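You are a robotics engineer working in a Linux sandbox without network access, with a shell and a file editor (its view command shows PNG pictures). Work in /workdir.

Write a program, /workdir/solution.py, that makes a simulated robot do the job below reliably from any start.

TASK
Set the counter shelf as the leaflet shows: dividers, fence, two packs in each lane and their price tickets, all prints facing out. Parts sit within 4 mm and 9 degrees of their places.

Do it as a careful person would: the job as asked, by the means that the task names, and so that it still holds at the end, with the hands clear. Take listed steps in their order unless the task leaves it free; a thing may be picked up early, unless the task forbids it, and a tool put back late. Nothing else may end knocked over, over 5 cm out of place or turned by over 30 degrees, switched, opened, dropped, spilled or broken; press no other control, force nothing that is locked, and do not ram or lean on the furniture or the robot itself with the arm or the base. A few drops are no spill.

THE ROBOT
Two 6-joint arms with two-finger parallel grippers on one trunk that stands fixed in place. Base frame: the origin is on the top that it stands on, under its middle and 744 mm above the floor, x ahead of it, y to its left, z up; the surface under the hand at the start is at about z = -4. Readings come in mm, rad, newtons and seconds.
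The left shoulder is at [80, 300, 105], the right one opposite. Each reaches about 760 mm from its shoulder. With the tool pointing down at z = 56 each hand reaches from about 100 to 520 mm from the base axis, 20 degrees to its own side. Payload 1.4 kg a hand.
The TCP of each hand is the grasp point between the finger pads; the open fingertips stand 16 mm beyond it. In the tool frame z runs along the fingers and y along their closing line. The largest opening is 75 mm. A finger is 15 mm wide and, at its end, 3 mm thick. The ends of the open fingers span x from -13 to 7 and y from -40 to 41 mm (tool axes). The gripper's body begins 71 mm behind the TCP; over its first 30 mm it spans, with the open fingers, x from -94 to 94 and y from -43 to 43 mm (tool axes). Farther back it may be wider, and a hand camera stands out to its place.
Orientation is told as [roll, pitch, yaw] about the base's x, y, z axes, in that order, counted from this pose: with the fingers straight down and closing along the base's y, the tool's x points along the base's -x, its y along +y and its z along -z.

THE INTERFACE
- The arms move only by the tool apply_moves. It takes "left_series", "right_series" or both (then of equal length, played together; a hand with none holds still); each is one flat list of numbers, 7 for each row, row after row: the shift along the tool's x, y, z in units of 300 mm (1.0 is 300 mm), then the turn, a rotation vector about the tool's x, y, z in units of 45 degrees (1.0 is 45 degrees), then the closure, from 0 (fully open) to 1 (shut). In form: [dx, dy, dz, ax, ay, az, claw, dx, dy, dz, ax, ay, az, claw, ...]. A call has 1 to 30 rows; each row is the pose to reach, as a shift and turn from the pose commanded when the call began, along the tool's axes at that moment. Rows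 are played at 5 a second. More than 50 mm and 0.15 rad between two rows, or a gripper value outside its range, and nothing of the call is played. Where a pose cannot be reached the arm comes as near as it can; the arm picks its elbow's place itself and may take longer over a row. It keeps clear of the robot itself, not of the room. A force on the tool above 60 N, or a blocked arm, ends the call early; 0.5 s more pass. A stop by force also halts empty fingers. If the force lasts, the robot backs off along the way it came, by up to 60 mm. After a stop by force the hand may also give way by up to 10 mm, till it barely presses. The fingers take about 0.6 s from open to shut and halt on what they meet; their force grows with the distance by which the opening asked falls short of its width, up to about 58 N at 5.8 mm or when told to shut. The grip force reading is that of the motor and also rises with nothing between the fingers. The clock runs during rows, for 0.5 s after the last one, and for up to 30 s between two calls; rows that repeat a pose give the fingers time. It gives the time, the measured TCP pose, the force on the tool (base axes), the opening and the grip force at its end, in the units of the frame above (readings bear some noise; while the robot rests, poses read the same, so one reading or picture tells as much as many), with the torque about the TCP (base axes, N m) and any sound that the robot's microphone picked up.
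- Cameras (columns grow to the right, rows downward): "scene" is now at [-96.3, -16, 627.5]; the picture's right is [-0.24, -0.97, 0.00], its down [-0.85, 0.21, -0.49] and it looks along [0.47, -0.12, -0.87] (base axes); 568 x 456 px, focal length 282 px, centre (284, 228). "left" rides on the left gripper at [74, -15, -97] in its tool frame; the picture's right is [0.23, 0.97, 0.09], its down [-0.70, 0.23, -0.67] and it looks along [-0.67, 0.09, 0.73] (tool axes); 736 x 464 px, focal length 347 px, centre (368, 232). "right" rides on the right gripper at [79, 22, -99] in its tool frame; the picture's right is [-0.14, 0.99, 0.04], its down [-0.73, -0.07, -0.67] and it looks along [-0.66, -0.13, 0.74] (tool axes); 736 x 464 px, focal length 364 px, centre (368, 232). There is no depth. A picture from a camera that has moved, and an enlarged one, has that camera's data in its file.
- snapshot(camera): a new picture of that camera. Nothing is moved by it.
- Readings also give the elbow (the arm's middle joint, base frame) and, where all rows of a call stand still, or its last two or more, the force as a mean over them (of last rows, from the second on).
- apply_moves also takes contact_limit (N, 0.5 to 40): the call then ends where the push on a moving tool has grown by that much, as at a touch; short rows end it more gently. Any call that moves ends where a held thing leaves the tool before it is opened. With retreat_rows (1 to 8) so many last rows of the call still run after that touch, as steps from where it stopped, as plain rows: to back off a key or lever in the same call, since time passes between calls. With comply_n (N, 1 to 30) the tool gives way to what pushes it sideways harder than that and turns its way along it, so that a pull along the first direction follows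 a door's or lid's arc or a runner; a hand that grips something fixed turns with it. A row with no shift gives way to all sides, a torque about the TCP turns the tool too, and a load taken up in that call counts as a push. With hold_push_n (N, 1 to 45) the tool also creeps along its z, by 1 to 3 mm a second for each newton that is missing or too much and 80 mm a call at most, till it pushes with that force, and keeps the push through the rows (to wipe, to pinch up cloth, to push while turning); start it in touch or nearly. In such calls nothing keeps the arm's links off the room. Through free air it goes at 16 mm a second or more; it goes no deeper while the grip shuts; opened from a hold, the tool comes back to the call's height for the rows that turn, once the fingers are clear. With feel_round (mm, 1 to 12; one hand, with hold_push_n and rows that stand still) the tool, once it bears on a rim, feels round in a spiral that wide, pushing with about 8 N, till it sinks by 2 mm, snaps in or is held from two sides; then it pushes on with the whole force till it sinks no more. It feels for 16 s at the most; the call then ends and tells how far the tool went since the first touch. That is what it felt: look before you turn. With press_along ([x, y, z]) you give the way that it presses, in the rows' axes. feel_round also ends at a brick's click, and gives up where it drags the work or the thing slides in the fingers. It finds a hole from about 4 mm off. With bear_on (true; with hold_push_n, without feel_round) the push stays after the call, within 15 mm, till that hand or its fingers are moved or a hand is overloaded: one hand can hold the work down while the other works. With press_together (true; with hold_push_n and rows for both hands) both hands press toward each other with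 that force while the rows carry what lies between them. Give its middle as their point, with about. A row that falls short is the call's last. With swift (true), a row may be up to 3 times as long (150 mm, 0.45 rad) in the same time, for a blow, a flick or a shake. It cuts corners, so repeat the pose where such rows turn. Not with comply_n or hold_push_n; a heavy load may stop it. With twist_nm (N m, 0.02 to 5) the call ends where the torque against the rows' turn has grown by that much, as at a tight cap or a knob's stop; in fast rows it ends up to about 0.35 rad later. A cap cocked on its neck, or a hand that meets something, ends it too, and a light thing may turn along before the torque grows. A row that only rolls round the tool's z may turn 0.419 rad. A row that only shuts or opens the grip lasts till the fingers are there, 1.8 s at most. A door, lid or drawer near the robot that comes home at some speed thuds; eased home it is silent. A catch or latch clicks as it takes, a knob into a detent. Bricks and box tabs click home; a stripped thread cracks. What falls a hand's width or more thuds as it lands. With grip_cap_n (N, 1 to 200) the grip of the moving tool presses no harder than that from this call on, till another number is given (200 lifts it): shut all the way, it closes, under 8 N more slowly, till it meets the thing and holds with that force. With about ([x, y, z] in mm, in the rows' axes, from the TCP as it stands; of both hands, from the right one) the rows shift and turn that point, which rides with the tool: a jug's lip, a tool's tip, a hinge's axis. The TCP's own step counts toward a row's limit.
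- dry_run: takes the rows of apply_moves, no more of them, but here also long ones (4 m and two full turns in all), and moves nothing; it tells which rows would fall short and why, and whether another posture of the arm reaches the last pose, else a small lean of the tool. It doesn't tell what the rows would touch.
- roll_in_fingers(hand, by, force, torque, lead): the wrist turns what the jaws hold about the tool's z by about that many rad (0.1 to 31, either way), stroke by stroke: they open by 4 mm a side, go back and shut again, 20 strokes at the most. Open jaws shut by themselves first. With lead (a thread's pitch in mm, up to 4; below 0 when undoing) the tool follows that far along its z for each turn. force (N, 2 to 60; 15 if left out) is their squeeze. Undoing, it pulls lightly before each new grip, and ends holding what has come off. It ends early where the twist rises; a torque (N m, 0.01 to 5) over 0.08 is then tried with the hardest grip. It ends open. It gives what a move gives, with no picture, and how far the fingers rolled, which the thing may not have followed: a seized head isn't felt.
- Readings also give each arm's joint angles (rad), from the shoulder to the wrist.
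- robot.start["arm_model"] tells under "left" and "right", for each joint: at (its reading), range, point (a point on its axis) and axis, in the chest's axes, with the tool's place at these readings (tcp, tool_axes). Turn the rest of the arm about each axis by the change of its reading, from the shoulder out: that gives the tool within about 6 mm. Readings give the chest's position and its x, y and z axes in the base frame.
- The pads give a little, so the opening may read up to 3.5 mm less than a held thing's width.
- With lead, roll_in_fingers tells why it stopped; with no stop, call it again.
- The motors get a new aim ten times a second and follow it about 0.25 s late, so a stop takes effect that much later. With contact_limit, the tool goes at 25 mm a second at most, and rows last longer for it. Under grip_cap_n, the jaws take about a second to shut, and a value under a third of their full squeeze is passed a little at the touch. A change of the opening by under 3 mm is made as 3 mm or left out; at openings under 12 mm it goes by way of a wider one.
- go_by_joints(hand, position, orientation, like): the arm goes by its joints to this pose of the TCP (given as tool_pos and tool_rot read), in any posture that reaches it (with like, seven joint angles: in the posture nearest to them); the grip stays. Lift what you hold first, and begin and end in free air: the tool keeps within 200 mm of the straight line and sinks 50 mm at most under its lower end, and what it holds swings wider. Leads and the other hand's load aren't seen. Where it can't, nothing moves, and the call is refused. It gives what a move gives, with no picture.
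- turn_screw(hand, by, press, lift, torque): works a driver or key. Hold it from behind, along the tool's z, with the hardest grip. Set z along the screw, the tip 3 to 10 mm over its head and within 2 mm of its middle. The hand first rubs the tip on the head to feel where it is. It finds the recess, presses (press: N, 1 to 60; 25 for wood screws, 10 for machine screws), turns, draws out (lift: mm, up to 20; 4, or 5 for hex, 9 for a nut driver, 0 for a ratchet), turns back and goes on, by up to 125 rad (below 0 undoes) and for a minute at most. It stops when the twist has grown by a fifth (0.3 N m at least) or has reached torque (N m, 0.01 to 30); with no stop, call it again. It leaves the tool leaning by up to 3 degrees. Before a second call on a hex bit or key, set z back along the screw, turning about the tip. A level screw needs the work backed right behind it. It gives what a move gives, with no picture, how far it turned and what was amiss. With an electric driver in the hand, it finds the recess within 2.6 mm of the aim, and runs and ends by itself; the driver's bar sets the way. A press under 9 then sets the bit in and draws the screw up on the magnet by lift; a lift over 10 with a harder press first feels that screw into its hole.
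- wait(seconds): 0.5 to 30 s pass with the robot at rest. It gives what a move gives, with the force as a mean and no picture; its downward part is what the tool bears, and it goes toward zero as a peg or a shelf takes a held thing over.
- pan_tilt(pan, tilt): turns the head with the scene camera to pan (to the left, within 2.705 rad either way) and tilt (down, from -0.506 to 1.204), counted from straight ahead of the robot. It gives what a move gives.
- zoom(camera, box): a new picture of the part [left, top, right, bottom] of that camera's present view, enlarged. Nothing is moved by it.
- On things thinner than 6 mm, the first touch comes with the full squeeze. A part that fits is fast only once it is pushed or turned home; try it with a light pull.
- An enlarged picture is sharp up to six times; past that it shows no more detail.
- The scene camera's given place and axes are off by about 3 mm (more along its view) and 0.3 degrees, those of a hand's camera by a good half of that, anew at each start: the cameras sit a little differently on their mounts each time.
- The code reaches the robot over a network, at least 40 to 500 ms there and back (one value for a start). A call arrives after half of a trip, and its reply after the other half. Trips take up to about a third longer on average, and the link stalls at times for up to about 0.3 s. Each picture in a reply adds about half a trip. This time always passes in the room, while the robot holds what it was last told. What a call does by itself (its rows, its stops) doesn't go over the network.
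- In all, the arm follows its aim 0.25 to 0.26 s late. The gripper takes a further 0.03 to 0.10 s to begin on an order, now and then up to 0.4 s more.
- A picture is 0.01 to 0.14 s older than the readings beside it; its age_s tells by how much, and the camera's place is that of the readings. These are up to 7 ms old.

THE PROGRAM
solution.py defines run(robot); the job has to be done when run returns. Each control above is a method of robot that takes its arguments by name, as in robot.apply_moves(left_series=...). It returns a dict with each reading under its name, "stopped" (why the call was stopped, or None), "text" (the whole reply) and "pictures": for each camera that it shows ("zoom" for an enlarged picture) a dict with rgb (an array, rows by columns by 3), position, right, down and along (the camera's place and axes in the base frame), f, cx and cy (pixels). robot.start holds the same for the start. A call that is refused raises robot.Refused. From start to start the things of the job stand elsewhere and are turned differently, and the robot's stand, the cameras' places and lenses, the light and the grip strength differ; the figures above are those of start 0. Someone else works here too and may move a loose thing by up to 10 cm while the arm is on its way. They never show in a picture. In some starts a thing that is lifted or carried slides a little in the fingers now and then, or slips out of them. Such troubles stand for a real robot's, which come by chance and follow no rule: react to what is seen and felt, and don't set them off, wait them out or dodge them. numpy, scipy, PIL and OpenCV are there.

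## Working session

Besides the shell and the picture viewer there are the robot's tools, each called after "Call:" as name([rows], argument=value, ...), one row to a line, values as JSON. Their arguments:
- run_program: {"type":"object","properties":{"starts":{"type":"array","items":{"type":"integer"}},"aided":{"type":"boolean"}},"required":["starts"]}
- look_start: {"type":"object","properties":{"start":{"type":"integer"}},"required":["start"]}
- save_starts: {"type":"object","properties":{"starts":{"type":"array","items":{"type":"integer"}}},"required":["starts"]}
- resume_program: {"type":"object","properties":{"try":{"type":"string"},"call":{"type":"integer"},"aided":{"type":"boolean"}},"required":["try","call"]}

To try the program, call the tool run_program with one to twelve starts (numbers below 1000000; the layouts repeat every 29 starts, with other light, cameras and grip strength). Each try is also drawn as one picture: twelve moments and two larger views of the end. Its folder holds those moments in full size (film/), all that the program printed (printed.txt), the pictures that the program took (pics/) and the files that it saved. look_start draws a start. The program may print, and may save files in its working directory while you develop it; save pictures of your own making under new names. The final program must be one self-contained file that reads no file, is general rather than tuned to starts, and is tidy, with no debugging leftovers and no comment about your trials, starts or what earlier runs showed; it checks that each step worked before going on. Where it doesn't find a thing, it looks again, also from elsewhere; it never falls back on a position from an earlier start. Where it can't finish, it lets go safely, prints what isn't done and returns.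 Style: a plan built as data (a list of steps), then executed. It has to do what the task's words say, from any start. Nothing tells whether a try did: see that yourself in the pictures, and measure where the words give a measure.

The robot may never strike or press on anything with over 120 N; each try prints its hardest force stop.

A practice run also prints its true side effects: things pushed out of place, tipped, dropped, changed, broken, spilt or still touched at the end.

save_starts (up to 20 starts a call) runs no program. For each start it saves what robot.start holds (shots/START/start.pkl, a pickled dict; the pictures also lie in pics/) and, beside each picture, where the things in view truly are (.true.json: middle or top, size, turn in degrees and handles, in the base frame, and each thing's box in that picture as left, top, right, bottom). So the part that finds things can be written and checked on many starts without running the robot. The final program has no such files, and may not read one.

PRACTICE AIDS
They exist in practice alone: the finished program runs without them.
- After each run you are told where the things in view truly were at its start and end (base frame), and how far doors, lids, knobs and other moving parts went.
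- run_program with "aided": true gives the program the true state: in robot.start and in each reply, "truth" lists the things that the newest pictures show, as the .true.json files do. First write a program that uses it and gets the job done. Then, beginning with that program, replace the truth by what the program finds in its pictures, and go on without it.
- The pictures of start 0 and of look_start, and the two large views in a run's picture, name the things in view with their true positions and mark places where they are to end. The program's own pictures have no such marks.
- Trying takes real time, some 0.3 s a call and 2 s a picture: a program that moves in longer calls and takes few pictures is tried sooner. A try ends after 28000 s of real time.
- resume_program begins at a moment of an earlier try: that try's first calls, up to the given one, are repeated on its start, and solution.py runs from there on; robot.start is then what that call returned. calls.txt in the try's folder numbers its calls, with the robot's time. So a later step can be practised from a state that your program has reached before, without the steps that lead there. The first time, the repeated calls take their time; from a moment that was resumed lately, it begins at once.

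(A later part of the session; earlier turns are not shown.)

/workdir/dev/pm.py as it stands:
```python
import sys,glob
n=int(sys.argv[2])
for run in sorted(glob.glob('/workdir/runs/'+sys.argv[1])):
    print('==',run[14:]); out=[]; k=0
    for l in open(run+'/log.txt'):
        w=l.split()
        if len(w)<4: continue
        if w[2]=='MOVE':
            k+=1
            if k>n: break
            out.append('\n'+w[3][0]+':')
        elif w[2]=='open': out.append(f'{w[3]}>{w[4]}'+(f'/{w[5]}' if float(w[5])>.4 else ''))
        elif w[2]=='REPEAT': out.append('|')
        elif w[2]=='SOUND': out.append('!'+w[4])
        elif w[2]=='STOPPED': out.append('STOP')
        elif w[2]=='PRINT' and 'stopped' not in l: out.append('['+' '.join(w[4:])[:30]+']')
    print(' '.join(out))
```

Call:
run_program(starts=[114,116,118,66,80,109,110,58,61,121,113,115], aided=true)

```text
start 114: the program ran to its end; ended at 574 s after 377 calls; force stops 0; side effects: none; picture: runs/064_start114/film.png
truly, at the start (base frame, mm): counter shelf middle [323.0, 97.0, 63.0], turned -100.0 degrees; shelf divider middle [271.0, 396.0, 26.0], turned -96.0 degrees; shelf divider middle [271.0, 374.0, 26.0], turned -94.0 degrees; shelf divider middle [252.0, 348.0, 26.0], turned -89.0 degrees; front fence middle [209.0, 138.0, 20.0], turned -94.0 degrees; tape pack middle [424.0, 487.0, 37.0], turned -142.0 degrees; tape pack middle [114.0, 129.0, 37.0], turned -142.0 degrees; red price ticket middle [260.0, -186.0, 20.0], turned -90.0 degrees; crayon box middle [156.0, -66.0, 45.0], turned 178.0 degrees; crayon box middle [156.0, -150.0, 45.0], turned 0.0 degrees; yellow price ticket middle [222.0, -167.0, 20.0], turned -86.0 degrees; chalk box middle [391.0, 339.0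, 41.0], turned 14.0 degrees; chalk box middle [478.0, 292.0, 41.0], turned -163.0 degrees; blue price ticket middle [266.0, -108.0, 20.0], turned -90.0 degrees; glue stick pack middle [398.0, -159.0, 43.0], turned -8.0 degrees; glue stick pack middle [418.0, -230.0, 43.0], turned 31.0 degrees
truly, at the end (base frame, mm): counter shelf middle [413.0, 103.0, 63.0], turned -101.0 degrees; tape pack middle [479.0, 200.0, 54.0], turned -102.0 degrees; tape pack middle [435.0, 209.0, 54.0], turned -102.0 degrees; chalk box middle [391.0, 339.0, 41.0], turned 14.0 degrees; chalk box middle [478.0, 292.0, 41.0], turned -163.0 degrees; glue stick pack middle [436.0, -12.0, 60.0], turned -101.0 degrees; glue stick pack middle [394.0, -2.0, 60.0], turned -101.0 degrees
cpu 54 calls 375

start 116: the program ran to its end; ended at 731 s after 575 calls; force stops 0; side effects: none; picture: runs/064_start116/film.png
truly, at the start (base frame, mm): counter shelf middle [297.0, -155.0, 56.0], turned 176.0 degrees; shelf divider middle [192.0, 202.0, 23.0], turned -93.0 degrees; shelf divider middle [203.0, 166.0, 23.0], turned -94.0 degrees; shelf divider middle [196.0, 133.0, 23.0], turned -89.0 degrees; front fence middle [140.0, -96.0, 17.0], turned -94.0 degrees; tape pack middle [251.0, -270.0, 33.0], turned 116.0 degrees; tape pack middle [66.0, 111.0, 33.0], turned 29.0 degrees; crayon box middle [-25.0, -228.0, 40.0], turned 33.0 degrees; crayon box middle [410.0, -415.0, 40.0], turned 101.0 degrees; yellow price ticket middle [147.0, -311.0, 17.0], turned -98.0 degrees; chalk box middle [231.0, 269.0, 36.0], turned -44.0 degrees; chalk box middle [66.0, -142.0, 36.0], turned 41.0 degrees; glue stick pack middle [293.0, 123.0, 38.0], turned 116.0 degrees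; glue stick pack middle [198.0, -506.0, 38.0], turned 161.0 degrees; orange price ticket middle [176.0, -322.0, 17.0], turned 86.0 degrees; tester sign middle [433.0, 383.0, 53.0], turned -94.0 degrees
truly, at the end (base frame, mm): counter shelf middle [297.0, -155.0, 56.0], turned 176.0 degrees; front fence middle [140.0, -96.0, 17.0], turned -94.0 degrees; tape pack middle [390.0, -203.0, 48.0], turned 176.0 degrees; tape pack middle [393.0, -163.0, 48.0], turned 177.0 degrees; crayon box middle [-25.0, -228.0, 40.0], turned 33.0 degrees; crayon box middle [410.0, -415.0, 40.0], turned 101.0 degrees; yellow price ticket middle [147.0, -311.0, 17.0], turned -98.0 degrees; chalk box middle [66.0, -142.0, 36.0], turned 41.0 degrees; blue price ticket middle [125.0, -393.0, 17.0], turned 86.0 degrees; glue stick pack middle [202.0, -150.0, 53.0], turned 176.0 degrees; glue stick pack middle [198.0, -189.0, 53.0], turned 176.0 degrees; orange price ticket middle [176.0, -322.0, 17.0], turned 86.0 degrees
cpu 63 calls 573

start 118: the program ran to its end; ended at 591 s after 441 calls; force stops 0; side effects: none; picture: runs/064_start118/film.png
truly, at the start (base frame, mm): counter shelf middle [367.0, -149.0, 52.0], turned 103.0 degrees; shelf divider middle [238.0, 159.0, 19.0], turned -79.0 degrees; shelf divider middle [229.0, 131.0, 19.0], turned -72.0 degrees; shelf divider middle [239.0, 82.0, 19.0], turned -79.0 degrees; front fence middle [246.0, -138.0, 14.0], turned -79.0 degrees; tape pack middle [405.0, -384.0, 29.0], turned -163.0 degrees; tape pack middle [293.0, 209.0, 29.0], turned -30.0 degrees; red price ticket middle [296.0, -363.0, 14.0], turned -79.0 degrees; crayon box middle [488.0, -96.0, 36.0], turned -179.0 degrees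; crayon box middle [332.0, 301.0, 36.0], turned -20.0 degrees; yellow price ticket middle [339.0, -347.0, 14.0], turned 101.0 degrees; chalk box middle [218.0, -375.0, 32.0], turned 5.0 degrees; chalk box middle [231.0, 280.0, 32.0], turned 151.0 degrees; blue price ticket middle [355.0, -425.0, 14.0], turned 101.0 degrees; glue stick pack middle [492.0, -179.0, 34.0], turned -136.0 degrees; glue stick pack middle [225.0, -500.0, 34.0], turned -133.0 degrees
truly, at the end (base frame, mm): counter shelf middle [367.0, -149.0, 52.0], turned 103.0 degrees; shelf divider middle [239.0, 82.0, 19.0], turned -79.0 degrees; front fence middle [246.0, -138.0, 14.0], turned -79.0 degrees; tape pack middle [349.0, -251.0, 44.0], turned 103.0 degrees; tape pack middle [387.0, -242.0, 44.0], turned 104.0 degrees; crayon box middle [488.0, -96.0, 36.0], turned -179.0 degrees; yellow price ticket middle [339.0, -347.0, 14.0], turned 101.0 degrees; chalk box middle [218.0, -375.0, 32.0], turned 5.0 degrees; blue price ticket middle [355.0, -425.0, 14.0], turned 101.0 degrees; glue stick pack middle [304.0, -65.0, 49.0], turned 103.0 degrees; glue stick pack middle [343.0, -55.0, 49.0], turned 103.0 degrees; orange price ticket middle [322.0, -431.0, 14.0], turned -72.0 degrees
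cpu 63 calls 439

start 66: the program ran to its end; ended at 709 s after 785 calls; force stops 0; side effects: none; picture: runs/064_start66/film.png
truly, at the start (base frame, mm): counter shelf middle [343.0, 172.0, 52.0], turned -107.0 degrees; shelf divider middle [202.0, 457.0, 20.0], turned -85.0 degrees; shelf divider middle [215.0, 420.0, 20.0], turned -85.0 degrees; shelf divider middle [225.0, 373.0, 20.0], turned -77.0 degrees; front fence middle [205.0, 175.0, 14.0], turned -82.0 degrees; tape pack middle [437.0, -210.0, 29.0], turned -38.0 degrees; tape pack middle [433.0, 6.0, 29.0], turned 49.0 degrees; red price ticket middle [269.0, -62.0, 14.0], turned -83.0 degrees; crayon box middle [367.0, 517.0, 36.0], turned 19.0 degrees; crayon box middle [134.0, -148.0, 36.0], turned -140.0 degrees; yellow price ticket middle [236.0, -61.0, 14.0], turned -100.0 degrees; chalk box middle [295.0, 419.0, 33.0], turned -129.0 degrees; chalk box middle [227.0, 540.0, 33.0], turned 123.0 degrees; blue price ticket middle [222.0, -138.0, 14.0], turned 92.0 degrees; glue stick pack middle [74.0, 461.0, 35.0], turned -45.0 degrees; glue stick pack middle [142.0, -53.0, 35.0], turned -177.0 degrees
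truly, at the end (base frame, mm): counter shelf middle [343.0, 172.0, 52.0], turned -107.0 degrees; front fence middle [205.0, 175.0, 14.0], turned -82.0 degrees; tape pack middle [410.0, 250.0, 44.0], turned -108.0 degrees; tape pack middle [373.0, 264.0, 44.0], turned -107.0 degrees; red price ticket middle [269.0, -62.0, 14.0], turned -83.0 degrees; yellow price ticket middle [236.0, -61.0, 14.0], turned -100.0 degrees; glue stick pack middle [315.0, 81.0, 50.0], turned -108.0 degrees; glue stick pack middle [353.0, 69.0, 50.0], turned -107.0 degrees; orange price ticket middle [265.0, -127.0, 14.0], turned 92.0 degrees
cpu 65 calls 783

start 80: the program ran to its end; ended at 790 s after 454 calls; force stops 0; side effects: none; picture: runs/064_start80/film.png
truly, at the start (base frame, mm): counter shelf middle [293.0, 113.0, 56.0], turned -95.0 degrees; shelf divider middle [265.0, 386.0, 22.0], turned -99.0 degrees; shelf divider middle [257.0, 351.0, 22.0], turned -96.0 degrees; shelf divider middle [244.0, 312.0, 22.0], turned -90.0 degrees; front fence middle [192.0, 78.0, 17.0], turned -94.0 degrees; tape pack middle [496.0, 366.0, 32.0], turned 70.0 degrees; tape pack middle [233.0, 490.0, 32.0], turned 162.0 degrees; red price ticket middle [229.0, -136.0, 17.0], turned 86.0 degrees; crayon box middle [407.0, 275.0, 39.0], turned -147.0 degrees; crayon box middle [508.0, -256.0, 39.0], turned 96.0 degrees; yellow price ticket middle [197.0, -208.0, 17.0], turned 92.0 degrees; chalk box middle [386.0, -275.0, 36.0], turned -25.0 degrees; chalk box middle [70.0, -144.0, 36.0], turned 159.0 degrees; blue price ticket middle [175.0, -141.0, 17.0], turned 86.0 degrees; glue stick pack middle [408.0, 155.0, 38.0], turned -23.0 degrees; glue stick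 pack middle [414.0, 60.0, 38.0], turned 112.0 degrees
truly, at the end (base frame, mm): counter shelf middle [293.0, 113.0, 56.0], turned -95.0 degrees; front fence middle [192.0, 78.0, 17.0], turned -94.0 degrees; tape pack middle [301.0, 210.0, 47.0], turned -94.0 degrees; tape pack middle [343.0, 207.0, 47.0], turned -94.0 degrees; crayon box middle [407.0, 275.0, 39.0], turned -147.0 degrees; crayon box middle [508.0, -256.0, 39.0], turned 96.0 degrees; chalk box middle [386.0, -275.0, 36.0], turned -25.0 degrees; glue stick pack middle [287.0, 16.0, 53.0], turned -95.0 degrees; glue stick pack middle [327.0, 13.0, 53.0], turned -93.0 degrees
cpu 75 calls 452

start 109: the program ran to its end; ended at 874 s after 467 calls; force stops 0; side effects: none; picture: runs/064_start109/film.png
truly, at the start (base frame, mm): counter shelf middle [293.0, 113.0, 56.0], turned -95.0 degrees; shelf divider middle [265.0, 386.0, 22.0], turned -99.0 degrees; shelf divider middle [257.0, 351.0, 22.0], turned -96.0 degrees; shelf divider middle [244.0, 312.0, 22.0], turned -90.0 degrees; front fence middle [192.0, 78.0, 17.0], turned -94.0 degrees; tape pack middle [496.0, 366.0, 32.0], turned 70.0 degrees; tape pack middle [233.0, 490.0, 32.0], turned 162.0 degrees; red price ticket middle [229.0, -136.0, 17.0], turned 86.0 degrees; crayon box middle [407.0, 275.0, 39.0], turned -147.0 degrees; crayon box middle [508.0, -256.0, 39.0], turned 96.0 degrees; yellow price ticket middle [197.0, -208.0, 17.0], turned 92.0 degrees; chalk box middle [386.0, -275.0, 36.0], turned -25.0 degrees; chalk box middle [70.0, -144.0, 36.0], turned 159.0 degrees; blue price ticket middle [175.0, -141.0, 17.0], turned 86.0 degrees; glue stick pack middle [408.0, 155.0, 38.0], turned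 -23.0 degrees; glue stick pack middle [414.0, 60.0, 38.0], turned 112.0 degrees
truly, at the end (base frame, mm): counter shelf middle [293.0, 113.0, 56.0], turned -95.0 degrees; front fence middle [192.0, 78.0, 17.0], turned -94.0 degrees; tape pack middle [301.0, 210.0, 47.0], turned -95.0 degrees; tape pack middle [342.0, 204.0, 47.0], turned -94.0 degrees; crayon box middle [407.0, 275.0, 39.0], turned -147.0 degrees; crayon box middle [508.0, -256.0, 39.0], turned 96.0 degrees; glue stick pack middle [286.0, 17.0, 53.0], turned -94.0 degrees; glue stick pack middle [327.0, 13.0, 53.0], turned -94.0 degrees
cpu 72 calls 465

start 110: the program ran to its end; ended at 540 s after 411 calls; force stops 0; side effects: none; picture: runs/064_start110/film.png
truly, at the start (base frame, mm): counter shelf middle [314.0, -103.0, 56.0], turned -83.0 degrees; shelf divider middle [273.0, 237.0, 21.0], turned -108.0 degrees; shelf divider middle [236.0, 203.0, 21.0], turned -95.0 degrees; shelf divider middle [255.0, 163.0, 21.0], turned -88.0 degrees; front fence middle [198.0, -56.0, 15.0], turned -96.0 degrees; tape pack middle [233.0, -474.0, 31.0], turned 171.0 degrees; tape pack middle [552.0, 246.0, 31.0], turned -144.0 degrees; crayon box middle [119.0, -24.0, 39.0], turned -112.0 degrees; crayon box middle [0.0, -161.0, 39.0], turned -141.0 degrees; yellow price ticket middle [211.0, -291.0, 15.0], turned -98.0 degrees; chalk box middle [442.0, -171.0, 35.0], turned -153.0 degrees; chalk box middle [357.0, -364.0, 35.0], turned 85.0 degrees; blue price ticket middle [179.0, -283.0, 15.0], turned -96.0 degrees; glue stick pack middle [365.0, 170.0, 37.0], turned -42.0 degrees; glue stick pack middle [441.0, 149.0, 37.0], turned 53.0 degrees; tester sign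 middle [506.0, 361.0, 52.0], turned -96.0 degrees
truly, at the end (base frame, mm): counter shelf middle [314.0, -103.0, 56.0], turned -83.0 degrees; front fence middle [198.0, -56.0, 15.0], turned -96.0 degrees; tape pack middle [346.0, 4.0, 47.0], turned -83.0 degrees; tape pack middle [302.0, -2.0, 47.0], turned -84.0 degrees; red price ticket middle [219.0, -368.0, 15.0], turned -96.0 degrees; crayon box middle [119.0, -24.0, 39.0], turned -112.0 degrees; yellow price ticket middle [211.0, -291.0, 15.0], turned -98.0 degrees; chalk box middle [442.0, -171.0, 35.0], turned -153.0 degrees; blue price ticket middle [179.0, -283.0, 15.0], turned -96.0 degrees; glue stick pack middle [368.0, -199.0, 53.0], turned -83.0 degrees; glue stick pack middle [325.0, -204.0, 53.0], turned -84.0 degrees; orange price ticket middle [192.0, -354.0, 15.0], turned -81.0 degrees
cpu 55 calls 409

start 58: the program ran to its end; ended at 556 s after 480 calls; force stops 0; side effects: none; picture: runs/064_start58/film.png
truly, at the start (base frame, mm): counter shelf middle [297.0, -155.0, 56.0], turned 176.0 degrees; shelf divider middle [192.0, 202.0, 23.0], turned -93.0 degrees; shelf divider middle [203.0, 166.0, 23.0], turned -94.0 degrees; shelf divider middle [196.0, 133.0, 23.0], turned -89.0 degrees; front fence middle [140.0, -96.0, 17.0], turned -94.0 degrees; tape pack middle [251.0, -270.0, 33.0], turned 116.0 degrees; tape pack middle [66.0, 111.0, 33.0], turned 29.0 degrees; crayon box middle [-25.0, -228.0, 40.0], turned 33.0 degrees; crayon box middle [410.0, -415.0, 40.0], turned 101.0 degrees; yellow price ticket middle [147.0, -311.0, 17.0], turned -98.0 degrees; chalk box middle [231.0, 269.0, 36.0], turned -44.0 degrees; chalk box middle [66.0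, -142.0, 36.0], turned 41.0 degrees; glue stick pack middle [293.0, 123.0, 38.0], turned 116.0 degrees; glue stick pack middle [198.0, -506.0, 38.0], turned 161.0 degrees; orange price ticket middle [176.0, -322.0, 17.0], turned 86.0 degrees; tester sign middle [433.0, 383.0, 53.0], turned -94.0 degrees
truly, at the end (base frame, mm): counter shelf middle [297.0, -155.0, 56.0], turned 176.0 degrees; front fence middle [140.0, -96.0, 17.0], turned -94.0 degrees; tape pack middle [390.0, -202.0, 48.0], turned 176.0 degrees; tape pack middle [393.0, -161.0, 48.0], turned 177.0 degrees; red price ticket middle [170.0, -397.0, 17.0], turned -94.0 degrees; crayon box middle [410.0, -415.0, 40.0], turned 101.0 degrees; yellow price ticket middle [147.0, -311.0, 17.0], turned -98.0 degrees; blue price ticket middle [125.0, -393.0, 17.0], turned 86.0 degrees; glue stick pack middle [201.0, -149.0, 53.0], turned 177.0 degrees; glue stick pack middle [199.0, -190.0, 53.0], turned 176.0 degrees; orange price ticket middle [176.0, -322.0, 17.0], turned 86.0 degrees
cpu 59 calls 478

start 61: the program ran to its end; ended at 680 s after 551 calls; force stops 0; side effects: none; picture: runs/064_start61/film.png
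truly, at the start (base frame, mm): counter shelf middle [290.0, -272.0, 58.0], turned -99.0 degrees; shelf divider middle [223.0, -5.0, 22.0], turned -93.0 degrees; shelf divider middle [221.0, -46.0, 22.0], turned -93.0 degrees; shelf divider middle [216.0, -76.0, 22.0], turned -96.0 degrees; front fence middle [174.0, -299.0, 15.0], turned -93.0 degrees; tape pack middle [439.0, -139.0, 32.0], turned 68.0 degrees; tape pack middle [203.0, 47.0, 32.0], turned -157.0 degrees; red price ticket middle [175.0, -609.0, 15.0], turned -101.0 degrees; crayon box middle [412.0, -364.0, 40.0], turned -149.0 degrees; crayon box middle [85.0, -577.0, 40.0], turned 87.0 degrees; yellow price ticket middle [196.0, -608.0, 15.0], turned -103.0 degrees; chalk box middle [355.0, -541.0, 36.0], turned -159.0 degrees; chalk box middle [368.0, -46.0, 36.0], turned 149.0 degrees; blue price ticket middle [218.0, -520.0, 15.0], turned -93.0 degrees; glue stick pack middle [245.0, -676.0, 38.0], turned 44.0 degrees; glue stick pack middle [35.0, -489.0, 38.0], turned 102.0 degrees
truly, at the end (base frame, mm): counter shelf middle [290.0, -272.0, 58.0], turned -99.0 degrees; shelf divider middle [221.0, -46.0, 22.0], turned -93.0 degrees; shelf divider middle [216.0, -76.0, 22.0], turned -96.0 degrees; front fence middle [174.0, -299.0, 15.0], turned -93.0 degrees; tape pack middle [307.0, -166.0, 49.0], turned -100.0 degrees; tape pack middle [349.0, -174.0, 49.0], turned -99.0 degrees; red price ticket middle [175.0, -609.0, 15.0], turned -101.0 degrees; crayon box middle [412.0, -364.0, 40.0], turned -149.0 degrees; crayon box middle [85.0, -577.0, 40.0], turned 87.0 degrees; yellow price ticket middle [196.0, -608.0, 15.0], turned -103.0 degrees; chalk box middle [355.0, -541.0,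 36.0], turned -159.0 degrees; chalk box middle [368.0, -46.0, 36.0], turned 149.0 degrees; blue price ticket middle [218.0, -520.0, 15.0], turned -93.0 degrees; glue stick pack middle [272.0, -376.0, 55.0], turned -99.0 degrees; glue stick pack middle [318.0, -382.0, 55.0], turned -99.0 degrees; orange price ticket middle [184.0, -510.0, 15.0], turned -100.0 degrees
cpu 66 calls 549

start 121: the program ran to its end; ended at 985 s after 1625 calls; force stops 0; side effects: none; picture: runs/064_start121/film.png
truly, at the start (base frame, mm): counter shelf middle [372.0, 165.0, 58.0], turned -89.0 degrees; shelf divider middle [286.0, 426.0, 23.0], turned -95.0 degrees; shelf divider middle [252.0, 388.0, 23.0], turned -89.0 degrees; shelf divider middle [257.0, 352.0, 23.0], turned -82.0 degrees; front fence middle [225.0, 125.0, 17.0], turned -93.0 degrees; tape pack middle [329.0, -282.0, 33.0], turned 137.0 degrees; tape pack middle [107.0, -5.0, 33.0], turned -57.0 degrees; red price ticket middle [268.0, -98.0, 17.0], turned -93.0 degrees; crayon box middle [169.0, 406.0, 41.0], turned 61.0 degrees; crayon box middle [515.0, -240.0, 41.0], turned -140.0 degrees; yellow price ticket middle [254.0, -186.0, 17.0], turned -87.0 degrees; chalk box middle [173.0, 229.0, 37.0], turned -3.0 degrees; chalk box middle [491.0, 68.0, 37.0], turned -170.0 degrees; blue price ticket middle [232.0, -93.0, 17.0], turned -100.0 degrees; glue stick pack middle [403.0, 512.0, 39.0], turned -1.0 degrees; glue stick pack middle [482.0, -161.0, 39.0], turned 156.0 degrees
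truly, at the end (base frame, mm): counter shelf middle [363.0, 93.0, 58.0], turned -88.0 degrees; front fence middle [225.0, 125.0, 17.0], turned -93.0 degrees; tape pack middle [403.0, 194.0, 49.0], turned -88.0 degrees; tape pack middle [360.0, 194.0, 49.0], turned -88.0 degrees; red price ticket middle [268.0, -98.0, 17.0], turned -93.0 degrees; chalk box middle [491.0, 68.0, 37.0], turned -170.0 degrees; glue stick pack middle [410.0, -5.0, 55.0], turned -88.0 degrees; glue stick pack middle [368.0, -7.0, 55.0], turned -89.0 degrees
cpu 82 calls 1623

start 113: the program ran to its end; ended at 744 s after 594 calls; force stops 0; side effects: none; picture: runs/064_start113/film.png
truly, at the start (base frame, mm): counter shelf middle [363.0, -88.0, 60.0], turned -94.0 degrees; shelf divider middle [249.0, 281.0, 23.0], turned -94.0 degrees; shelf divider middle [259.0, 243.0, 23.0], turned -106.0 degrees; shelf divider middle [253.0, 187.0, 23.0], turned -95.0 degrees; front fence middle [201.0, -22.0, 17.0], turned -95.0 degrees; tape pack middle [300.0, 353.0, 34.0], turned -119.0 degrees; tape pack middle [153.0, 89.0, 34.0], turned 13.0 degrees; red price ticket middle [187.0, -251.0, 17.0], turned 86.0 degrees; crayon box middle [488.0, -324.0, 42.0], turned 176.0 degrees; crayon box middle [412.0, 314.0, 42.0], turned -142.0 degrees; yellow price ticket middle [221.0, -331.0, 17.0], turned 84.0 degrees; chalk box middle [401.0, 165.0, 38.0], turned -94.0 degrees; chalk box middle [312.0, -312.0, 38.0], turned -45.0 degrees; blue price ticket middle [238.0, -244.0, 17.0], turned -95.0 degrees; glue stick pack middle [149.0, -42.0, 40.0], turned -130.0 degrees; glue stick pack middle [431.0, -409.0, 40.0], turned 79.0 degrees
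truly, at the end (base frame, mm): counter shelf middle [363.0, -88.0, 60.0], turned -94.0 degrees; front fence middle [201.0, -22.0, 17.0], turned -95.0 degrees; tape pack middle [415.0, 17.0, 51.0], turned -94.0 degrees; tape pack middle [371.0, 19.0, 51.0], turned -94.0 degrees; red price ticket middle [187.0, -251.0, 17.0], turned 86.0 degrees; crayon box middle [488.0, -324.0, 42.0], turned 176.0 degrees; yellow price ticket middle [221.0, -331.0, 17.0], turned 84.0 degrees; chalk box middle [312.0, -312.0, 38.0], turned -45.0 degrees; blue price ticket middle [238.0, -244.0, 17.0], turned -95.0 degrees; glue stick pack middle [356.0, -195.0, 57.0], turned -94.0 degrees; glue stick pack middle [401.0, -199.0, 57.0], turned -94.0 degrees; orange price ticket middle [198.0, -323.0, 17.0], turned -99.0 degrees
cpu 57 calls 592

start 115: the program ran to its end; ended at 751 s after 1374 calls; force stops 0; side effects: none; picture: runs/064_start115/film.png
truly, at the start (base frame, mm): counter shelf middle [396.0, -120.0, 56.0], turned -177.0 degrees; shelf divider middle [241.0, 239.0, 22.0], turned -76.0 degrees; shelf divider middle [227.0, 207.0, 22.0], turned -82.0 degrees; shelf divider middle [214.0, 178.0, 22.0], turned -88.0 degrees; front fence middle [228.0, -51.0, 16.0], turned -82.0 degrees; tape pack middle [387.0, 107.0, 31.0], turned 65.0 degrees; tape pack middle [383.0, 292.0, 31.0], turned 108.0 degrees; red price ticket middle [293.0, -338.0, 16.0], turned 112.0 degrees; crayon box middle [294.0, 16.0, 39.0], turned 65.0 degrees; crayon box middle [617.0, -303.0, 39.0], turned 107.0 degrees; yellow price ticket middle [332.0, -337.0, 16.0], turned -83.0 degrees; chalk box middle [154.0, -70.0, 35.0], turned -26.0 degrees; chalk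 box middle [362.0, 197.0, 35.0], turned -26.0 degrees; blue price ticket middle [322.0, -267.0, 16.0], turned -82.0 degrees; glue stick pack middle [495.0, -256.0, 37.0], turned 36.0 degrees; glue stick pack middle [167.0, -238.0, 37.0], turned -71.0 degrees
truly, at the end (base frame, mm): counter shelf middle [396.0, -120.0, 56.0], turned -177.0 degrees; shelf divider middle [227.0, 207.0, 22.0], turned -82.0 degrees; shelf divider middle [214.0, 178.0, 22.0], turned -88.0 degrees; front fence middle [228.0, -51.0, 16.0], turned -82.0 degrees; tape pack middle [495.0, -114.0, 47.0], turned -176.0 degrees; tape pack middle [500.0, -156.0, 47.0], turned -175.0 degrees; red price ticket middle [293.0, -338.0, 16.0], turned 112.0 degrees; crayon box middle [294.0, 16.0, 39.0], turned 65.0 degrees; crayon box middle [617.0, -303.0, 39.0], turned 107.0 degrees; yellow price ticket middle [332.0, -337.0, 16.0], turned -83.0 degrees; chalk box middle [154.0, -70.0, 35.0], turned -26.0 degrees; chalk box middle [362.0, 197.0, 35.0], turned -26.0 degrees; blue price ticket middle [322.0, -267.0, 16.0], turned -82.0 degrees; glue stick pack middle [297.0, -169.0, 53.0], turned -177.0 degrees; glue stick pack middle [295.0, -126.0, 53.0], turned -177.0 degrees; orange price ticket middle [278.0, -268.0, 16.0], turned 100.0 degrees
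cpu 77 calls 1372
```

```bash
cd /workdir && python3 dev/pm.py '064_*' 12 | cut -c1-260
```

```text
== 064_start109

r: 
r: 53.8>54.0 43.8>43.9 39.3>38.9 36.6>36.2/1.3 42.4>42.2 37.9>38.2 35.9>35.5/1.9 41.8>41.5 37.3>37.7 35.4>35.3/4.1 41.7>41.3 37.2>37.2 34.9>35.3/5.1 53.8>54.2 
r: 67.1>67.2 57.1>57.1 52.6>52.3 50.0>49.4/1.6 55.8>55.4 51.3>51.6 49.3>49.0/1.9 55.2>55.0 50.7>50.9 48.6>48.5/2.7 54.6>54.5 50.1>50.4 48.1>48.2/4.4 59.0>59.3 
o: 48.2>48.2 43.8>44.4 39.3>39.4 37.1>36.2 42.6>42.2 38.1>38.4 36.1>35.5/2.0 42.0>41.5 37.5>37.7 35.4>35.3/3.5 41.6>41.3 37.1>37.2 34.9>35.3/4.9 53.8>54.2 
o: 67.1>67.2 57.1>57.1 52.6>52.3 50.0>49.4/1.4 55.8>55.4 51.3>51.6 49.3>49.0/2.5 55.3>55.0 50.8>50.9 48.6>48.5/2.9 54.7>54.5 50.2>50.4 48.1>48.2/4.0 59.7>59.3 
r: 53.8>53.3 43.8>44.4 39.3>39.4 37.1>36.2 42.6>42.2 38.1>38.4 36.1>35.8/1.5 41.9>41.8 37.4>37.7 35.4>35.3/3.1 41.5>41.3 37.0>37.2 34.9>35.3/4.9 53.8>54.2 
r: 67.1>67.2 57.1>57.1 52.6>52.3 50.0>49.2/0.5 55.6>55.2 51.1>51.4 49.1>48.7/2.5 55.1>54.7 50.6>50.6 48.3>48.5/3.7 54.5>54.5 50.0>50.4 48.1>48.2/4.7 STOP 58.1>58.3 
o: 56.1>55.2 57.1>58.3 52.6>52.3 50.0>49.4/1.1 55.7>55.4 51.2>51.6 49.3>49.0/2.1 55.2>55.0 50.7>50.9 48.6>48.5/3.7 54.8>54.5 50.3>50.4 48.1>48.2/5.0 60.1>60.2 
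o: 65.0>65.3 57.1>57.4 52.6>52.3 50.0>49.7/1.4 55.8>55.7 51.3>51.6 49.3>49.0/2.2 55.2>55.0 50.7>50.9 48.6>48.5/3.3 54.8>54.7 50.3>50.6 48.3>48.2/4.1 56.1>56.4 [shelf is set as the leaflet sh]
== 064_start110

r: 
r: 69.3>69.0 59.3>59.1 54.8>55.1 52.8>52.1/1.6 58.6>59.1 54.1>54.1 51.8>51.5/2.5 57.8>57.8 53.3>53.5 51.2>51.2/4.2 57.5>57.1 53.0>53.1 50.8>51.2/5.5 61.2>61.1 
o: 69.3>69.0 59.3>59.1 54.8>55.1 52.8>52.1 58.4>58.1 53.9>54.1 51.8>51.5/2.2 57.7>57.8 53.2>53.5 51.2>51.2/4.2 57.5>57.4 53.0>53.5 51.2>51.2/5.0 58.4>58.1 
r: 69.3>69.0 59.3>59.1 54.8>55.1 52.8>52.1/1.4 58.6>58.1 54.1>54.1 51.8>51.5/2.6 57.8>57.8 53.3>53.5 51.2>51.2/3.9 60.2>60.4 
o: 69.3>69.3 59.3>59.4 54.8>55.4 53.1>52.1 58.6>58.4 54.1>54.5 52.2>51.8/2.2 58.1>57.8 53.6>53.8 51.5>51.5/4.3 57.9>57.4 53.4>53.5 51.2>51.2/5.0 69.3>69.3 
o: 69.3>69.3 59.3>59.1 54.8>55.1 52.8>52.1 58.4>58.1 53.9>54.1 51.8>51.5/2.6 57.8>57.8 53.3>53.5 51.2>51.2/4.0 58.3>58.4 [shelf is set as the leaflet sh]
== 064_start113

r: 71.9>72.0 61.9>62.0 57.4>57.0 54.7>54.5/2.4 60.7>60.5 56.2>56.5 54.2>54.2/4.6 60.6>60.2 56.1>56.3 54.0>54.2/5.3 60.9>61.2 
o: 57.3>57.0 47.3>47.0 42.8>43.0 40.7>40.2/1.1 46.4>46.2 41.9>42.2 39.9>39.8/4.0 46.2>45.8 41.7>41.9 39.6>39.7/4.7 57.3>57.7 
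o: 71.9>71.8 61.9>61.7 57.4>57.7 55.4>54.8/0.5 61.0>60.8 56.5>56.8 54.5>54.4/3.7 60.7>60.4 56.2>56.4 54.1>54.2/4.9 62.1>62.3 
r: 71.9>72.2 61.9>62.3 57.4>57.4 55.1>54.6/2.3 61.1>60.6 56.6>56.6 54.3>54.2/4.2 60.6>60.2 56.1>56.3 54.0>54.2/5.3 62.1>62.2 
o: 71.9>72.2 61.9>62.2 57.4>57.2 54.9>54.6/2.1 60.8>60.6 56.3>56.6 54.3>54.2/4.9 60.8>60.2 56.3>56.3 54.0>54.2/5.6 61.5>61.3 [shelf is set as the leaflet sh]
== 064_start114
[the shelf has been moved.] 
r: 72.8>75.0 62.8>63.1 58.3>58.0 55.7>54.9 61.2>61.0 56.7>57.0 54.7>54.3/1.0 60.4>60.2 55.9>56.2 53.9>53.8/2.9 60.0>59.9 55.5>55.9 53.6>53.6/4.3 61.8>61.6 
o: 69.9>69.9 62.8>63.1 58.3>58.0 55.7>54.9 61.2>61.0 56.7>57.0 54.7>54.1/1.1 60.4>60.2 55.9>56.2 53.9>53.8/3.2 60.0>59.9 55.5>55.9 53.6>53.6/4.1 62.5>62.5 
r: 72.8>72.6 62.8>62.5 58.3>58.5 56.2>55.5 61.7>61.6 57.2>57.6 55.3>54.5/0.8 61.0>60.6 56.5>56.6 54.3>54.0/2.2 60.2>60.0 55.7>56.0 53.7>53.6/3.7 59.9>59.7 55.4>55.7 53.4>53.4/4.5 62.0>62.3 
o: 72.8>72.6 62.8>62.5 58.3>58.5 56.2>55.5 61.7>61.6 57.2>57.6 55.3>54.7/2.2 61.2>60.8 56.7>56.8 54.5>54.3/3.1 60.6>60.2 56.1>56.2 53.9>53.8/3.0 61.8>61.8 [shelf is set as the leaflet sh]
== 064_start115

r: 
r: 55.2>55.0 45.2>45.1 40.7>40.9 38.6>38.1 44.1>44.0 39.6>40.0 37.7>37.4/2.5 43.7>43.3 39.2>39.4 37.1>37.2/4.6 43.5>43.1 39.0>39.2 36.9>37.2/4.8 53.5>53.2 
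r: 
r: 69.0>69.1 59.0>59.0 54.5>55.0 52.7>51.9 58.2>58.1 53.7>53.9 51.6>51.3/1.7 57.4>57.2 52.9>53.2 50.9>51.0/4.2 57.2>57.0 52.7>53.0 50.7>50.8/4.6 61.0>60.9 
o: 69.0>68.9 59.0>59.0 54.5>55.0 52.7>51.9 58.2>57.9 53.7>53.9 51.6>51.3/1.2 57.3>57.2 52.8>53.2 50.9>51.0/4.9 57.4>57.0 52.9>53.0 50.7>51.0/5.6 62.0>61.8 
r: 55.2>56.1 45.2>45.1 40.7>41.1 38.8>38.3 44.3>44.2 39.8>40.3 38.0>37.4/1.2 43.7>43.3 39.2>39.4 37.1>37.2/4.4 43.5>43.1 39.0>39.2 36.9>37.2/5.7 53.5>53.2 
r: 69.0>68.9 59.0>59.0 54.5>55.0 52.7>51.9 58.2>57.9 53.7>53.9 51.6>51.3/1.0 57.3>57.2 52.8>53.2 50.9>51.0/4.1 57.2>57.0 52.7>53.0 50.7>50.8/5.7 59.3>59.0 
o: 55.2>55.0 45.2>44.9 40.7>40.9 38.6>38.1/0.6 44.2>44.0 39.7>40.0 37.7>37.4/2.0 43.6>43.3 39.1>39.4 37.1>37.4/5.1 55.2>55.2 
o: 69.0>69.3 59.0>59.2 54.5>54.1 51.8>51.3/0.6 57.4>57.2 52.9>53.2 50.9>51.0/3.8 57.2>57.0 52.7>53.0 50.7>51.0/5.3 69.0>69.1 [shelf is set as the leaflet sh]
== 064_start116

r: 53.6>54.1 43.6>43.9 39.1>39.1 36.8>36.1 42.3>42.1 37.8>38.0 35.7>35.4/2.4 41.7>41.4 37.2>37.5 35.2>35.2/4.7 41.6>41.4 37.1>37.3 35.0>35.2/5.7 53.6>53.1 
r: 66.6>66.2 56.8>57.3 52.3>52.2 49.9>49.2 55.4>55.2 50.9>51.3 49.0>48.5/1.9 54.9>54.5 50.4>50.6 48.3>48.3/4.5 54.7>54.3 50.2>50.4 STOP 48.1>48.3/5.1 57.4>57.3 
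o: 66.8>67.2 56.8>57.3 52.3>52.2 49.9>49.2 55.4>55.2 50.9>51.3 49.0>48.5/1.7 54.8>54.5 50.3>50.6 48.3>48.3/4.6 54.7>54.3 50.2>50.4 48.1>48.3/4.6 65.1>65.1 
r: 66.8>66.9 56.8>57.0 52.3>52.0 49.7>49.0 55.3>55.2 50.8>51.1 48.8>48.5/2.2 54.7>54.5 50.2>50.6 48.3>48.3/4.2 54.6>54.3 50.1>50.4 48.1>48.3/5.2 66.8>67.2 
r: 66.8>65.1 56.8>57.3 52.3>52.2 49.9>49.2 55.4>55.2 50.9>51.3 49.0>48.5/2.8 55.1>54.5 50.6>50.6 48.3>48.3/4.5 62.9>63.2 
o: 66.8>67.2 56.8>57.3 52.3>52.2 49.9>49.2 55.5>55.2 51.0>51.3 49.0>48.5/2.4 55.0>54.5 50.5>50.6 48.3>48.3/4.1 54.6>54.3 50.1>50.4 STOP 48.1>48.3/4.9 55.8>56.1 [shelf is set as the leaflet sh]
== 064_start118

r: 
r: 55.7>55.9 55.9>55.9 51.4>51.0 48.7>48.3/2.0 54.6>54.3 50.1>50.2 47.9>47.8/3.2 54.0>53.7 49.5>49.7 STOP 47.4>47.5/3.6 57.8>57.5 
o: 62.7>62.4 55.9>55.6 51.4>51.6 49.3>48.6/0.8 55.0>54.5 50.5>50.5 48.2>48.1/2.9 54.3>54.0 49.8>50.0 47.7>47.8/3.7 60.3>60.8 
r: 
r: 65.9>65.9 55.9>55.9 51.4>51.0 48.7>48.3/1.4 54.5>54.3 50.0>50.2 47.9>47.8/2.9 54.0>54.0 49.5>50.0 47.7>47.5/4.8 65.9>65.6 
r: 65.9>65.6 55.9>55.6 51.4>51.6 49.3>48.9 54.9>54.8 50.4>50.8 48.5>48.1/2.2 54.4>54.0 49.9>50.2 47.9>47.8/3.4 54.1>53.7 49.6>49.7 STOP 47.4>47.5/4.0 61.4>61.3 
o: 52.9>53.5 42.9>42.4 38.4>38.3 36.0>35.6/1.2 41.7>41.6 37.2>37.5 35.2>35.1/2.3 41.2>41.0 36.7>37.0 34.7>34.8/4.7 41.1>40.8 36.6>36.7 STOP 34.4>34.6/4.3 52.9>52.4 
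o: 65.9>65.6 55.9>55.6 51.4>51.6 49.3>48.6 54.9>54.5 50.4>50.5 48.2>48.1/3.0 54.3>54.0 49.8>50.2/0.6 47.9>47.8/4.1 65.9>65.6 [shelf is set as the leaflet sh]
== 064_start121

r: [the shelf has been moved.] 
r: 
r: 55.0>55.1 45.0>45.0 40.5>41.0 38.7>38.0 44.2>43.9 39.7>40.0 37.7>37.4/2.1 43.6>43.4 39.1>39.4 37.1>37.3/5.1 55.0>55.3 
r: 68.7>68.9 58.7>59.0 54.2>54.0 51.7>51.3/1.8 57.6>57.2 53.1>53.3 51.0>50.9/4.3 57.4>57.1 52.9>52.9 50.6>50.9/5.7 STOP [red pack has slipped out of th] 
r: 68.7>68.9 58.7>59.0 54.2>54.0 51.7>51.3/1.9 57.6>57.2 53.1>53.3 51.0>51.1/4.3 57.4>57.1 52.9>53.1 50.8>50.9/5.4 57.7>58.0 
o: 68.7>68.9 58.7>59.0 54.2>54.0 51.7>51.3/1.6 57.5>57.2 53.0>53.3 51.0>51.1/4.5 57.4>57.1 52.9>53.1 50.8>50.9/5.6 62.0>61.9 
r: 68.7>68.9 58.7>59.0 54.2>54.0 51.7>51.3/1.8 57.6>57.2 53.1>53.3 51.0>50.9/4.2 57.3>57.1 52.8>52.9 50.6>50.9/4.8 57.7>58.0 
o: 55.0>55.3 45.0>45.4 40.5>40.3 38.0>37.4/1.0 43.7>43.6 39.2>39.4 37.1>37.3/5.0 43.6>43.4 39.1>39.2 36.9>37.3/5.9 55.0>55.3 
o: 68.7>69.3 58.7>58.3 54.2>54.4 52.1>51.3 57.6>57.2 53.1>53.3 51.0>51.1/4.1 57.3>57.1 52.8>53.1 50.8>50.9/5.3 58.2>58.0 [shelf is set as the leaflet sh]
== 064_start58

r: 53.4>53.1 43.4>42.9 38.9>39.0 36.7>35.8 42.2>41.9 37.7>38.1 35.8>35.5/2.6 41.8>41.3 37.3>37.4 35.1>35.2/4.3 53.4>53.1 
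r: 62.0>62.1 56.5>56.0 52.0>52.2 49.9>49.0 55.4>55.0 50.9>51.2 48.9>48.6/2.0 54.8>54.4 50.3>50.6 48.3>48.3/3.9 54.6>54.1 50.1>50.2 47.9>48.0/5.2 57.0>57.0 
o: 66.5>66.9 56.5>56.0 52.0>51.8 49.5>49.0 55.1>55.0 50.6>50.2 47.9>48.0/5.6 64.6>65.0 
r: 66.5>65.0 56.5>56.0 52.0>51.8 49.5>49.0 55.0>55.0 50.5>49.9 47.6>48.0/5.6 55.5>56.0 
o: 66.5>66.9 56.5>56.0 52.0>51.8 49.5>49.0 55.0>55.0 50.5>50.9 48.6>48.3/2.3 54.6>54.4 50.1>50.6 48.3>48.0/4.4 54.7>55.0 50.2>50.2 47.9>48.0/4.8 55.5>55.0 [shelf is set as the leaflet sh]
== 064_start61

r: 71.2>71.1 61.2>60.9 56.7>57.0 54.7>54.0/1.1 60.4>60.0 55.9>56.1 53.8>53.4/2.7 59.8>59.4 55.3>55.5 53.2>53.1/3.0 60.8>61.2 
o: 71.2>71.1 61.2>60.9 56.7>57.0 54.7>54.0/0.8 60.4>60.0 55.9>56.1 53.8>53.4/2.4 59.8>59.4 55.3>55.5 53.2>53.1/3.1 59.3>59.1 54.8>55.2 STOP 52.9>53.1/4.0 60.6>60.9 
r: 56.2>56.1 46.8>47.1 42.3>42.0 39.7>39.3/1.0 45.4>45.3 40.9>41.4 39.1>39.0/3.0 45.2>45.0 40.7>40.8 38.5>38.7/3.9 56.8>56.7 
r: 71.2>70.8 61.2>60.6 56.7>56.7 54.4>54.0/0.6 60.0>60.0 55.5>55.8 53.5>53.4/2.4 59.5>59.4 55.0>55.2 52.9>53.1/4.1 59.2>59.1 54.7>55.2 52.9>53.1/5.1 60.2>60.0 
o: 56.8>57.0 46.8>47.1 42.3>42.0 39.7>39.3/0.9 45.4>45.3 40.9>41.1 38.8>39.0/3.5 45.0>45.0 40.5>40.8 38.5>38.7/4.0 56.8>56.7 
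o: 71.2>70.8 61.2>60.6 56.7>56.7 54.4>54.0/0.6 60.0>60.0 55.5>55.8 53.5>53.4/2.0 59.4>59.4 54.9>55.5 53.2>53.1/3.5 59.4>59.1 54.9>55.2 STOP 52.9>53.1/4.5 61.9>62.1 [shelf is set as the leaflet sh]
== 064_start66

r: 
r: 53.0>53.0 43.0>43.0 38.5>38.0 35.7>35.3/1.8 41.6>41.3 37.1>37.3 35.0>35.0/3.9 41.3>41.0 36.8>37.0 STOP 34.7>34.8/4.5 53.0>52.8 
r: 66.0>66.0 56.0>56.0 51.5>51.0 48.7>48.2/1.9 54.6>54.2 50.1>50.3 48.0>48.0/3.8 54.3>54.0 49.8>50.0 47.7>47.8/4.3 57.4>57.8 
o: 66.0>65.8 56.0>55.8 51.5>51.8 49.5>48.8 55.1>54.8 50.6>50.8 48.5>48.2/2.2 54.4>54.2 49.9>50.3 48.0>47.9/3.4 54.2>53.9 49.7>49.9 STOP 47.6>47.8/4.2 58.0>57.8 
r: 53.0>52.8 43.0>42.8 38.5>38.8 36.5>35.9 42.0>41.9 37.5>37.9 35.6>35.2/1.9 41.5>41.2 37.0>37.2 34.9>35.0/4.0 41.2>41.0 36.7>37.0 34.7>34.8/4.9 53.0>52.8 
r: 66.0>65.8 56.0>55.8 51.5>51.8 49.5>49.0 55.1>55.0 50.6>50.9 48.6>48.2/2.6 54.6>54.2 50.1>50.3 48.0>47.9/3.7 56.4>55.9 
o: 66.0>65.9 56.0>55.9 51.5>51.8 49.5>49.0 55.0>55.0 50.5>50.9 48.6>48.2/1.8 54.5>54.2 50.0>50.3 48.0>48.0/3.8 54.3>54.0 49.8>50.0 47.7>47.8/4.6 55.0>54.8 [shelf is set as the leaflet sh]
== 064_start80

r: 
r: 53.9>54.1 43.9>44.0 39.4>38.9 36.6>36.0 42.2>42.2 37.7>38.1 35.8>35.7/2.8 41.9>41.7 37.4>37.7 35.4>35.5/3.8 53.9>53.6 
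r: 67.2>67.5 57.2>57.5 52.7>52.5 50.2>49.6/0.5 55.8>55.6 51.3>51.7 49.4>49.0/1.7 55.2>55.1 50.7>51.0 48.7>48.6/4.0 55.0>54.6 50.5>50.7 STOP 48.4>48.5/4.8 59.0>59.5 
o: 47.8>47.4 43.9>43.5 39.4>39.4 37.1>36.6 42.6>42.5 38.1>38.4 36.1>35.9/1.8 42.0>41.8 37.5>37.7 STOP 35.4>35.5/3.8 41.7>41.5 37.2>37.6 35.3>35.4/4.8 53.9>53.4 
o: 67.2>67.3 57.2>57.5 52.7>52.4 50.1>49.6/0.8 55.8>55.6 51.3>51.7 49.4>49.0/2.5 55.4>55.1 50.9>51.0 48.7>48.6/3.8 55.0>54.7 50.5>50.7 STOP 48.4>48.5/4.3 59.8>59.5 
r: 53.9>53.6 43.9>43.5 39.4>39.4 37.1>36.6 42.6>42.5 38.1>38.4 36.1>35.9/2.5 42.1>41.8 37.6>37.7 STOP 35.4>35.5/4.3 41.8>41.5 37.3>37.6 35.3>35.4/4.9 53.9>53.4 
r: 67.2>67.3 57.2>57.5 52.7>52.4 50.1>49.6/0.8 55.8>55.6 51.3>51.7 49.4>49.0/2.0 55.3>55.1 50.8>51.0 48.7>48.6/4.0 55.0>54.7 50.5>50.7 STOP 48.4>48.5/4.5 56.2>56.4 
o: 56.2>56.4 57.2>56.4 52.7>52.5 50.2>49.6/0.7 55.8>55.6 51.3>51.7 49.4>49.0/2.2 55.3>55.1 50.8>51.0 48.7>48.6/3.7 54.9>54.6 50.4>50.7 STOP 48.4>48.5/4.6 67.2>67.5 
o: 67.2>67.5 57.2>57.5 52.7>52.5 50.2>49.6 55.8>55.6 51.3>51.7 49.4>49.0/2.3 55.4>55.1 50.9>51.0 48.7>48.6/4.0 55.0>54.7 50.5>50.7 STOP 48.4>48.5/5.6 56.9>56.4 [shelf is set as the leaflet sh]
```

```bash
cd /workdir && cat dev/slides.py | head -30; grep -n "PRINT" runs/064_start*/log.txt | grep -v "shelf is set" | cut -c1-200; cat dev/lg.sh
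```

```text
import re,glob,sys,numpy as np
for f in sorted(glob.glob('runs/0*/log.txt')):
    if f<'runs/'+sys.argv[1]: continue
    first=False; out=[]; sl=np.zeros(6)
    for l in open(f):
        if ' open 0 ' in l: first=True
        m=re.search(r'(c\d+)\s+part .*\[([-\d. ]*)\]',l)
        if m: sl=np.array(m[2].split(),float)
        m=re.search(r'(c\d+)\s+hold (\w+) .*ERR \[(.*?)\] t(\d+)',l)
        if m and first:
            e=np.array(m[3].split(),float); first=False
            if np.linalg.norm(sl[:3])>3 or abs(sl[4])>4 or 3<np.linalg.norm(e)<40: out.append(f'{m[1]}{m[2][0]} {sl[0]:.0f},{sl[2]:.0f},{sl[4]:.0f}° e{np.linalg.norm(e):.0f}')
    if out: print(f[5:-8],'|'.join(out))
runs/064_start109/log.txt:300:   633 c337 PRINT Setback: the left arm: stopped in row 1 (left hand): the held thing left the tool; the commanded pose is now the measured one.
runs/064_start114/log.txt:3:    38 c32 PRINT Setback: the shelf has been moved.
runs/064_start121/log.txt:24:   125 c187 PRINT Setback: the shelf has been moved.
runs/064_start121/log.txt:91:   392 c907 PRINT Setback: the left arm: stopped in row 4 (left hand): the held thing left the tool; the commanded pose is now the measured one.
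runs/064_start121/log.txt:92:   392 c907 PRINT The red pack has slipped out of the fingers.
#!/bin/bash
# lg.sh run c0 c1 [pattern]
awk -v a=$2 -v b=$3 '{n=substr($2,2)+0} n>=a&&n<=b' /workdir/runs/$1/log.txt | grep -E "${4:-.}" | sed -E 's/ +/ /g; s/\[ /[/g' | cut -c1-170
```

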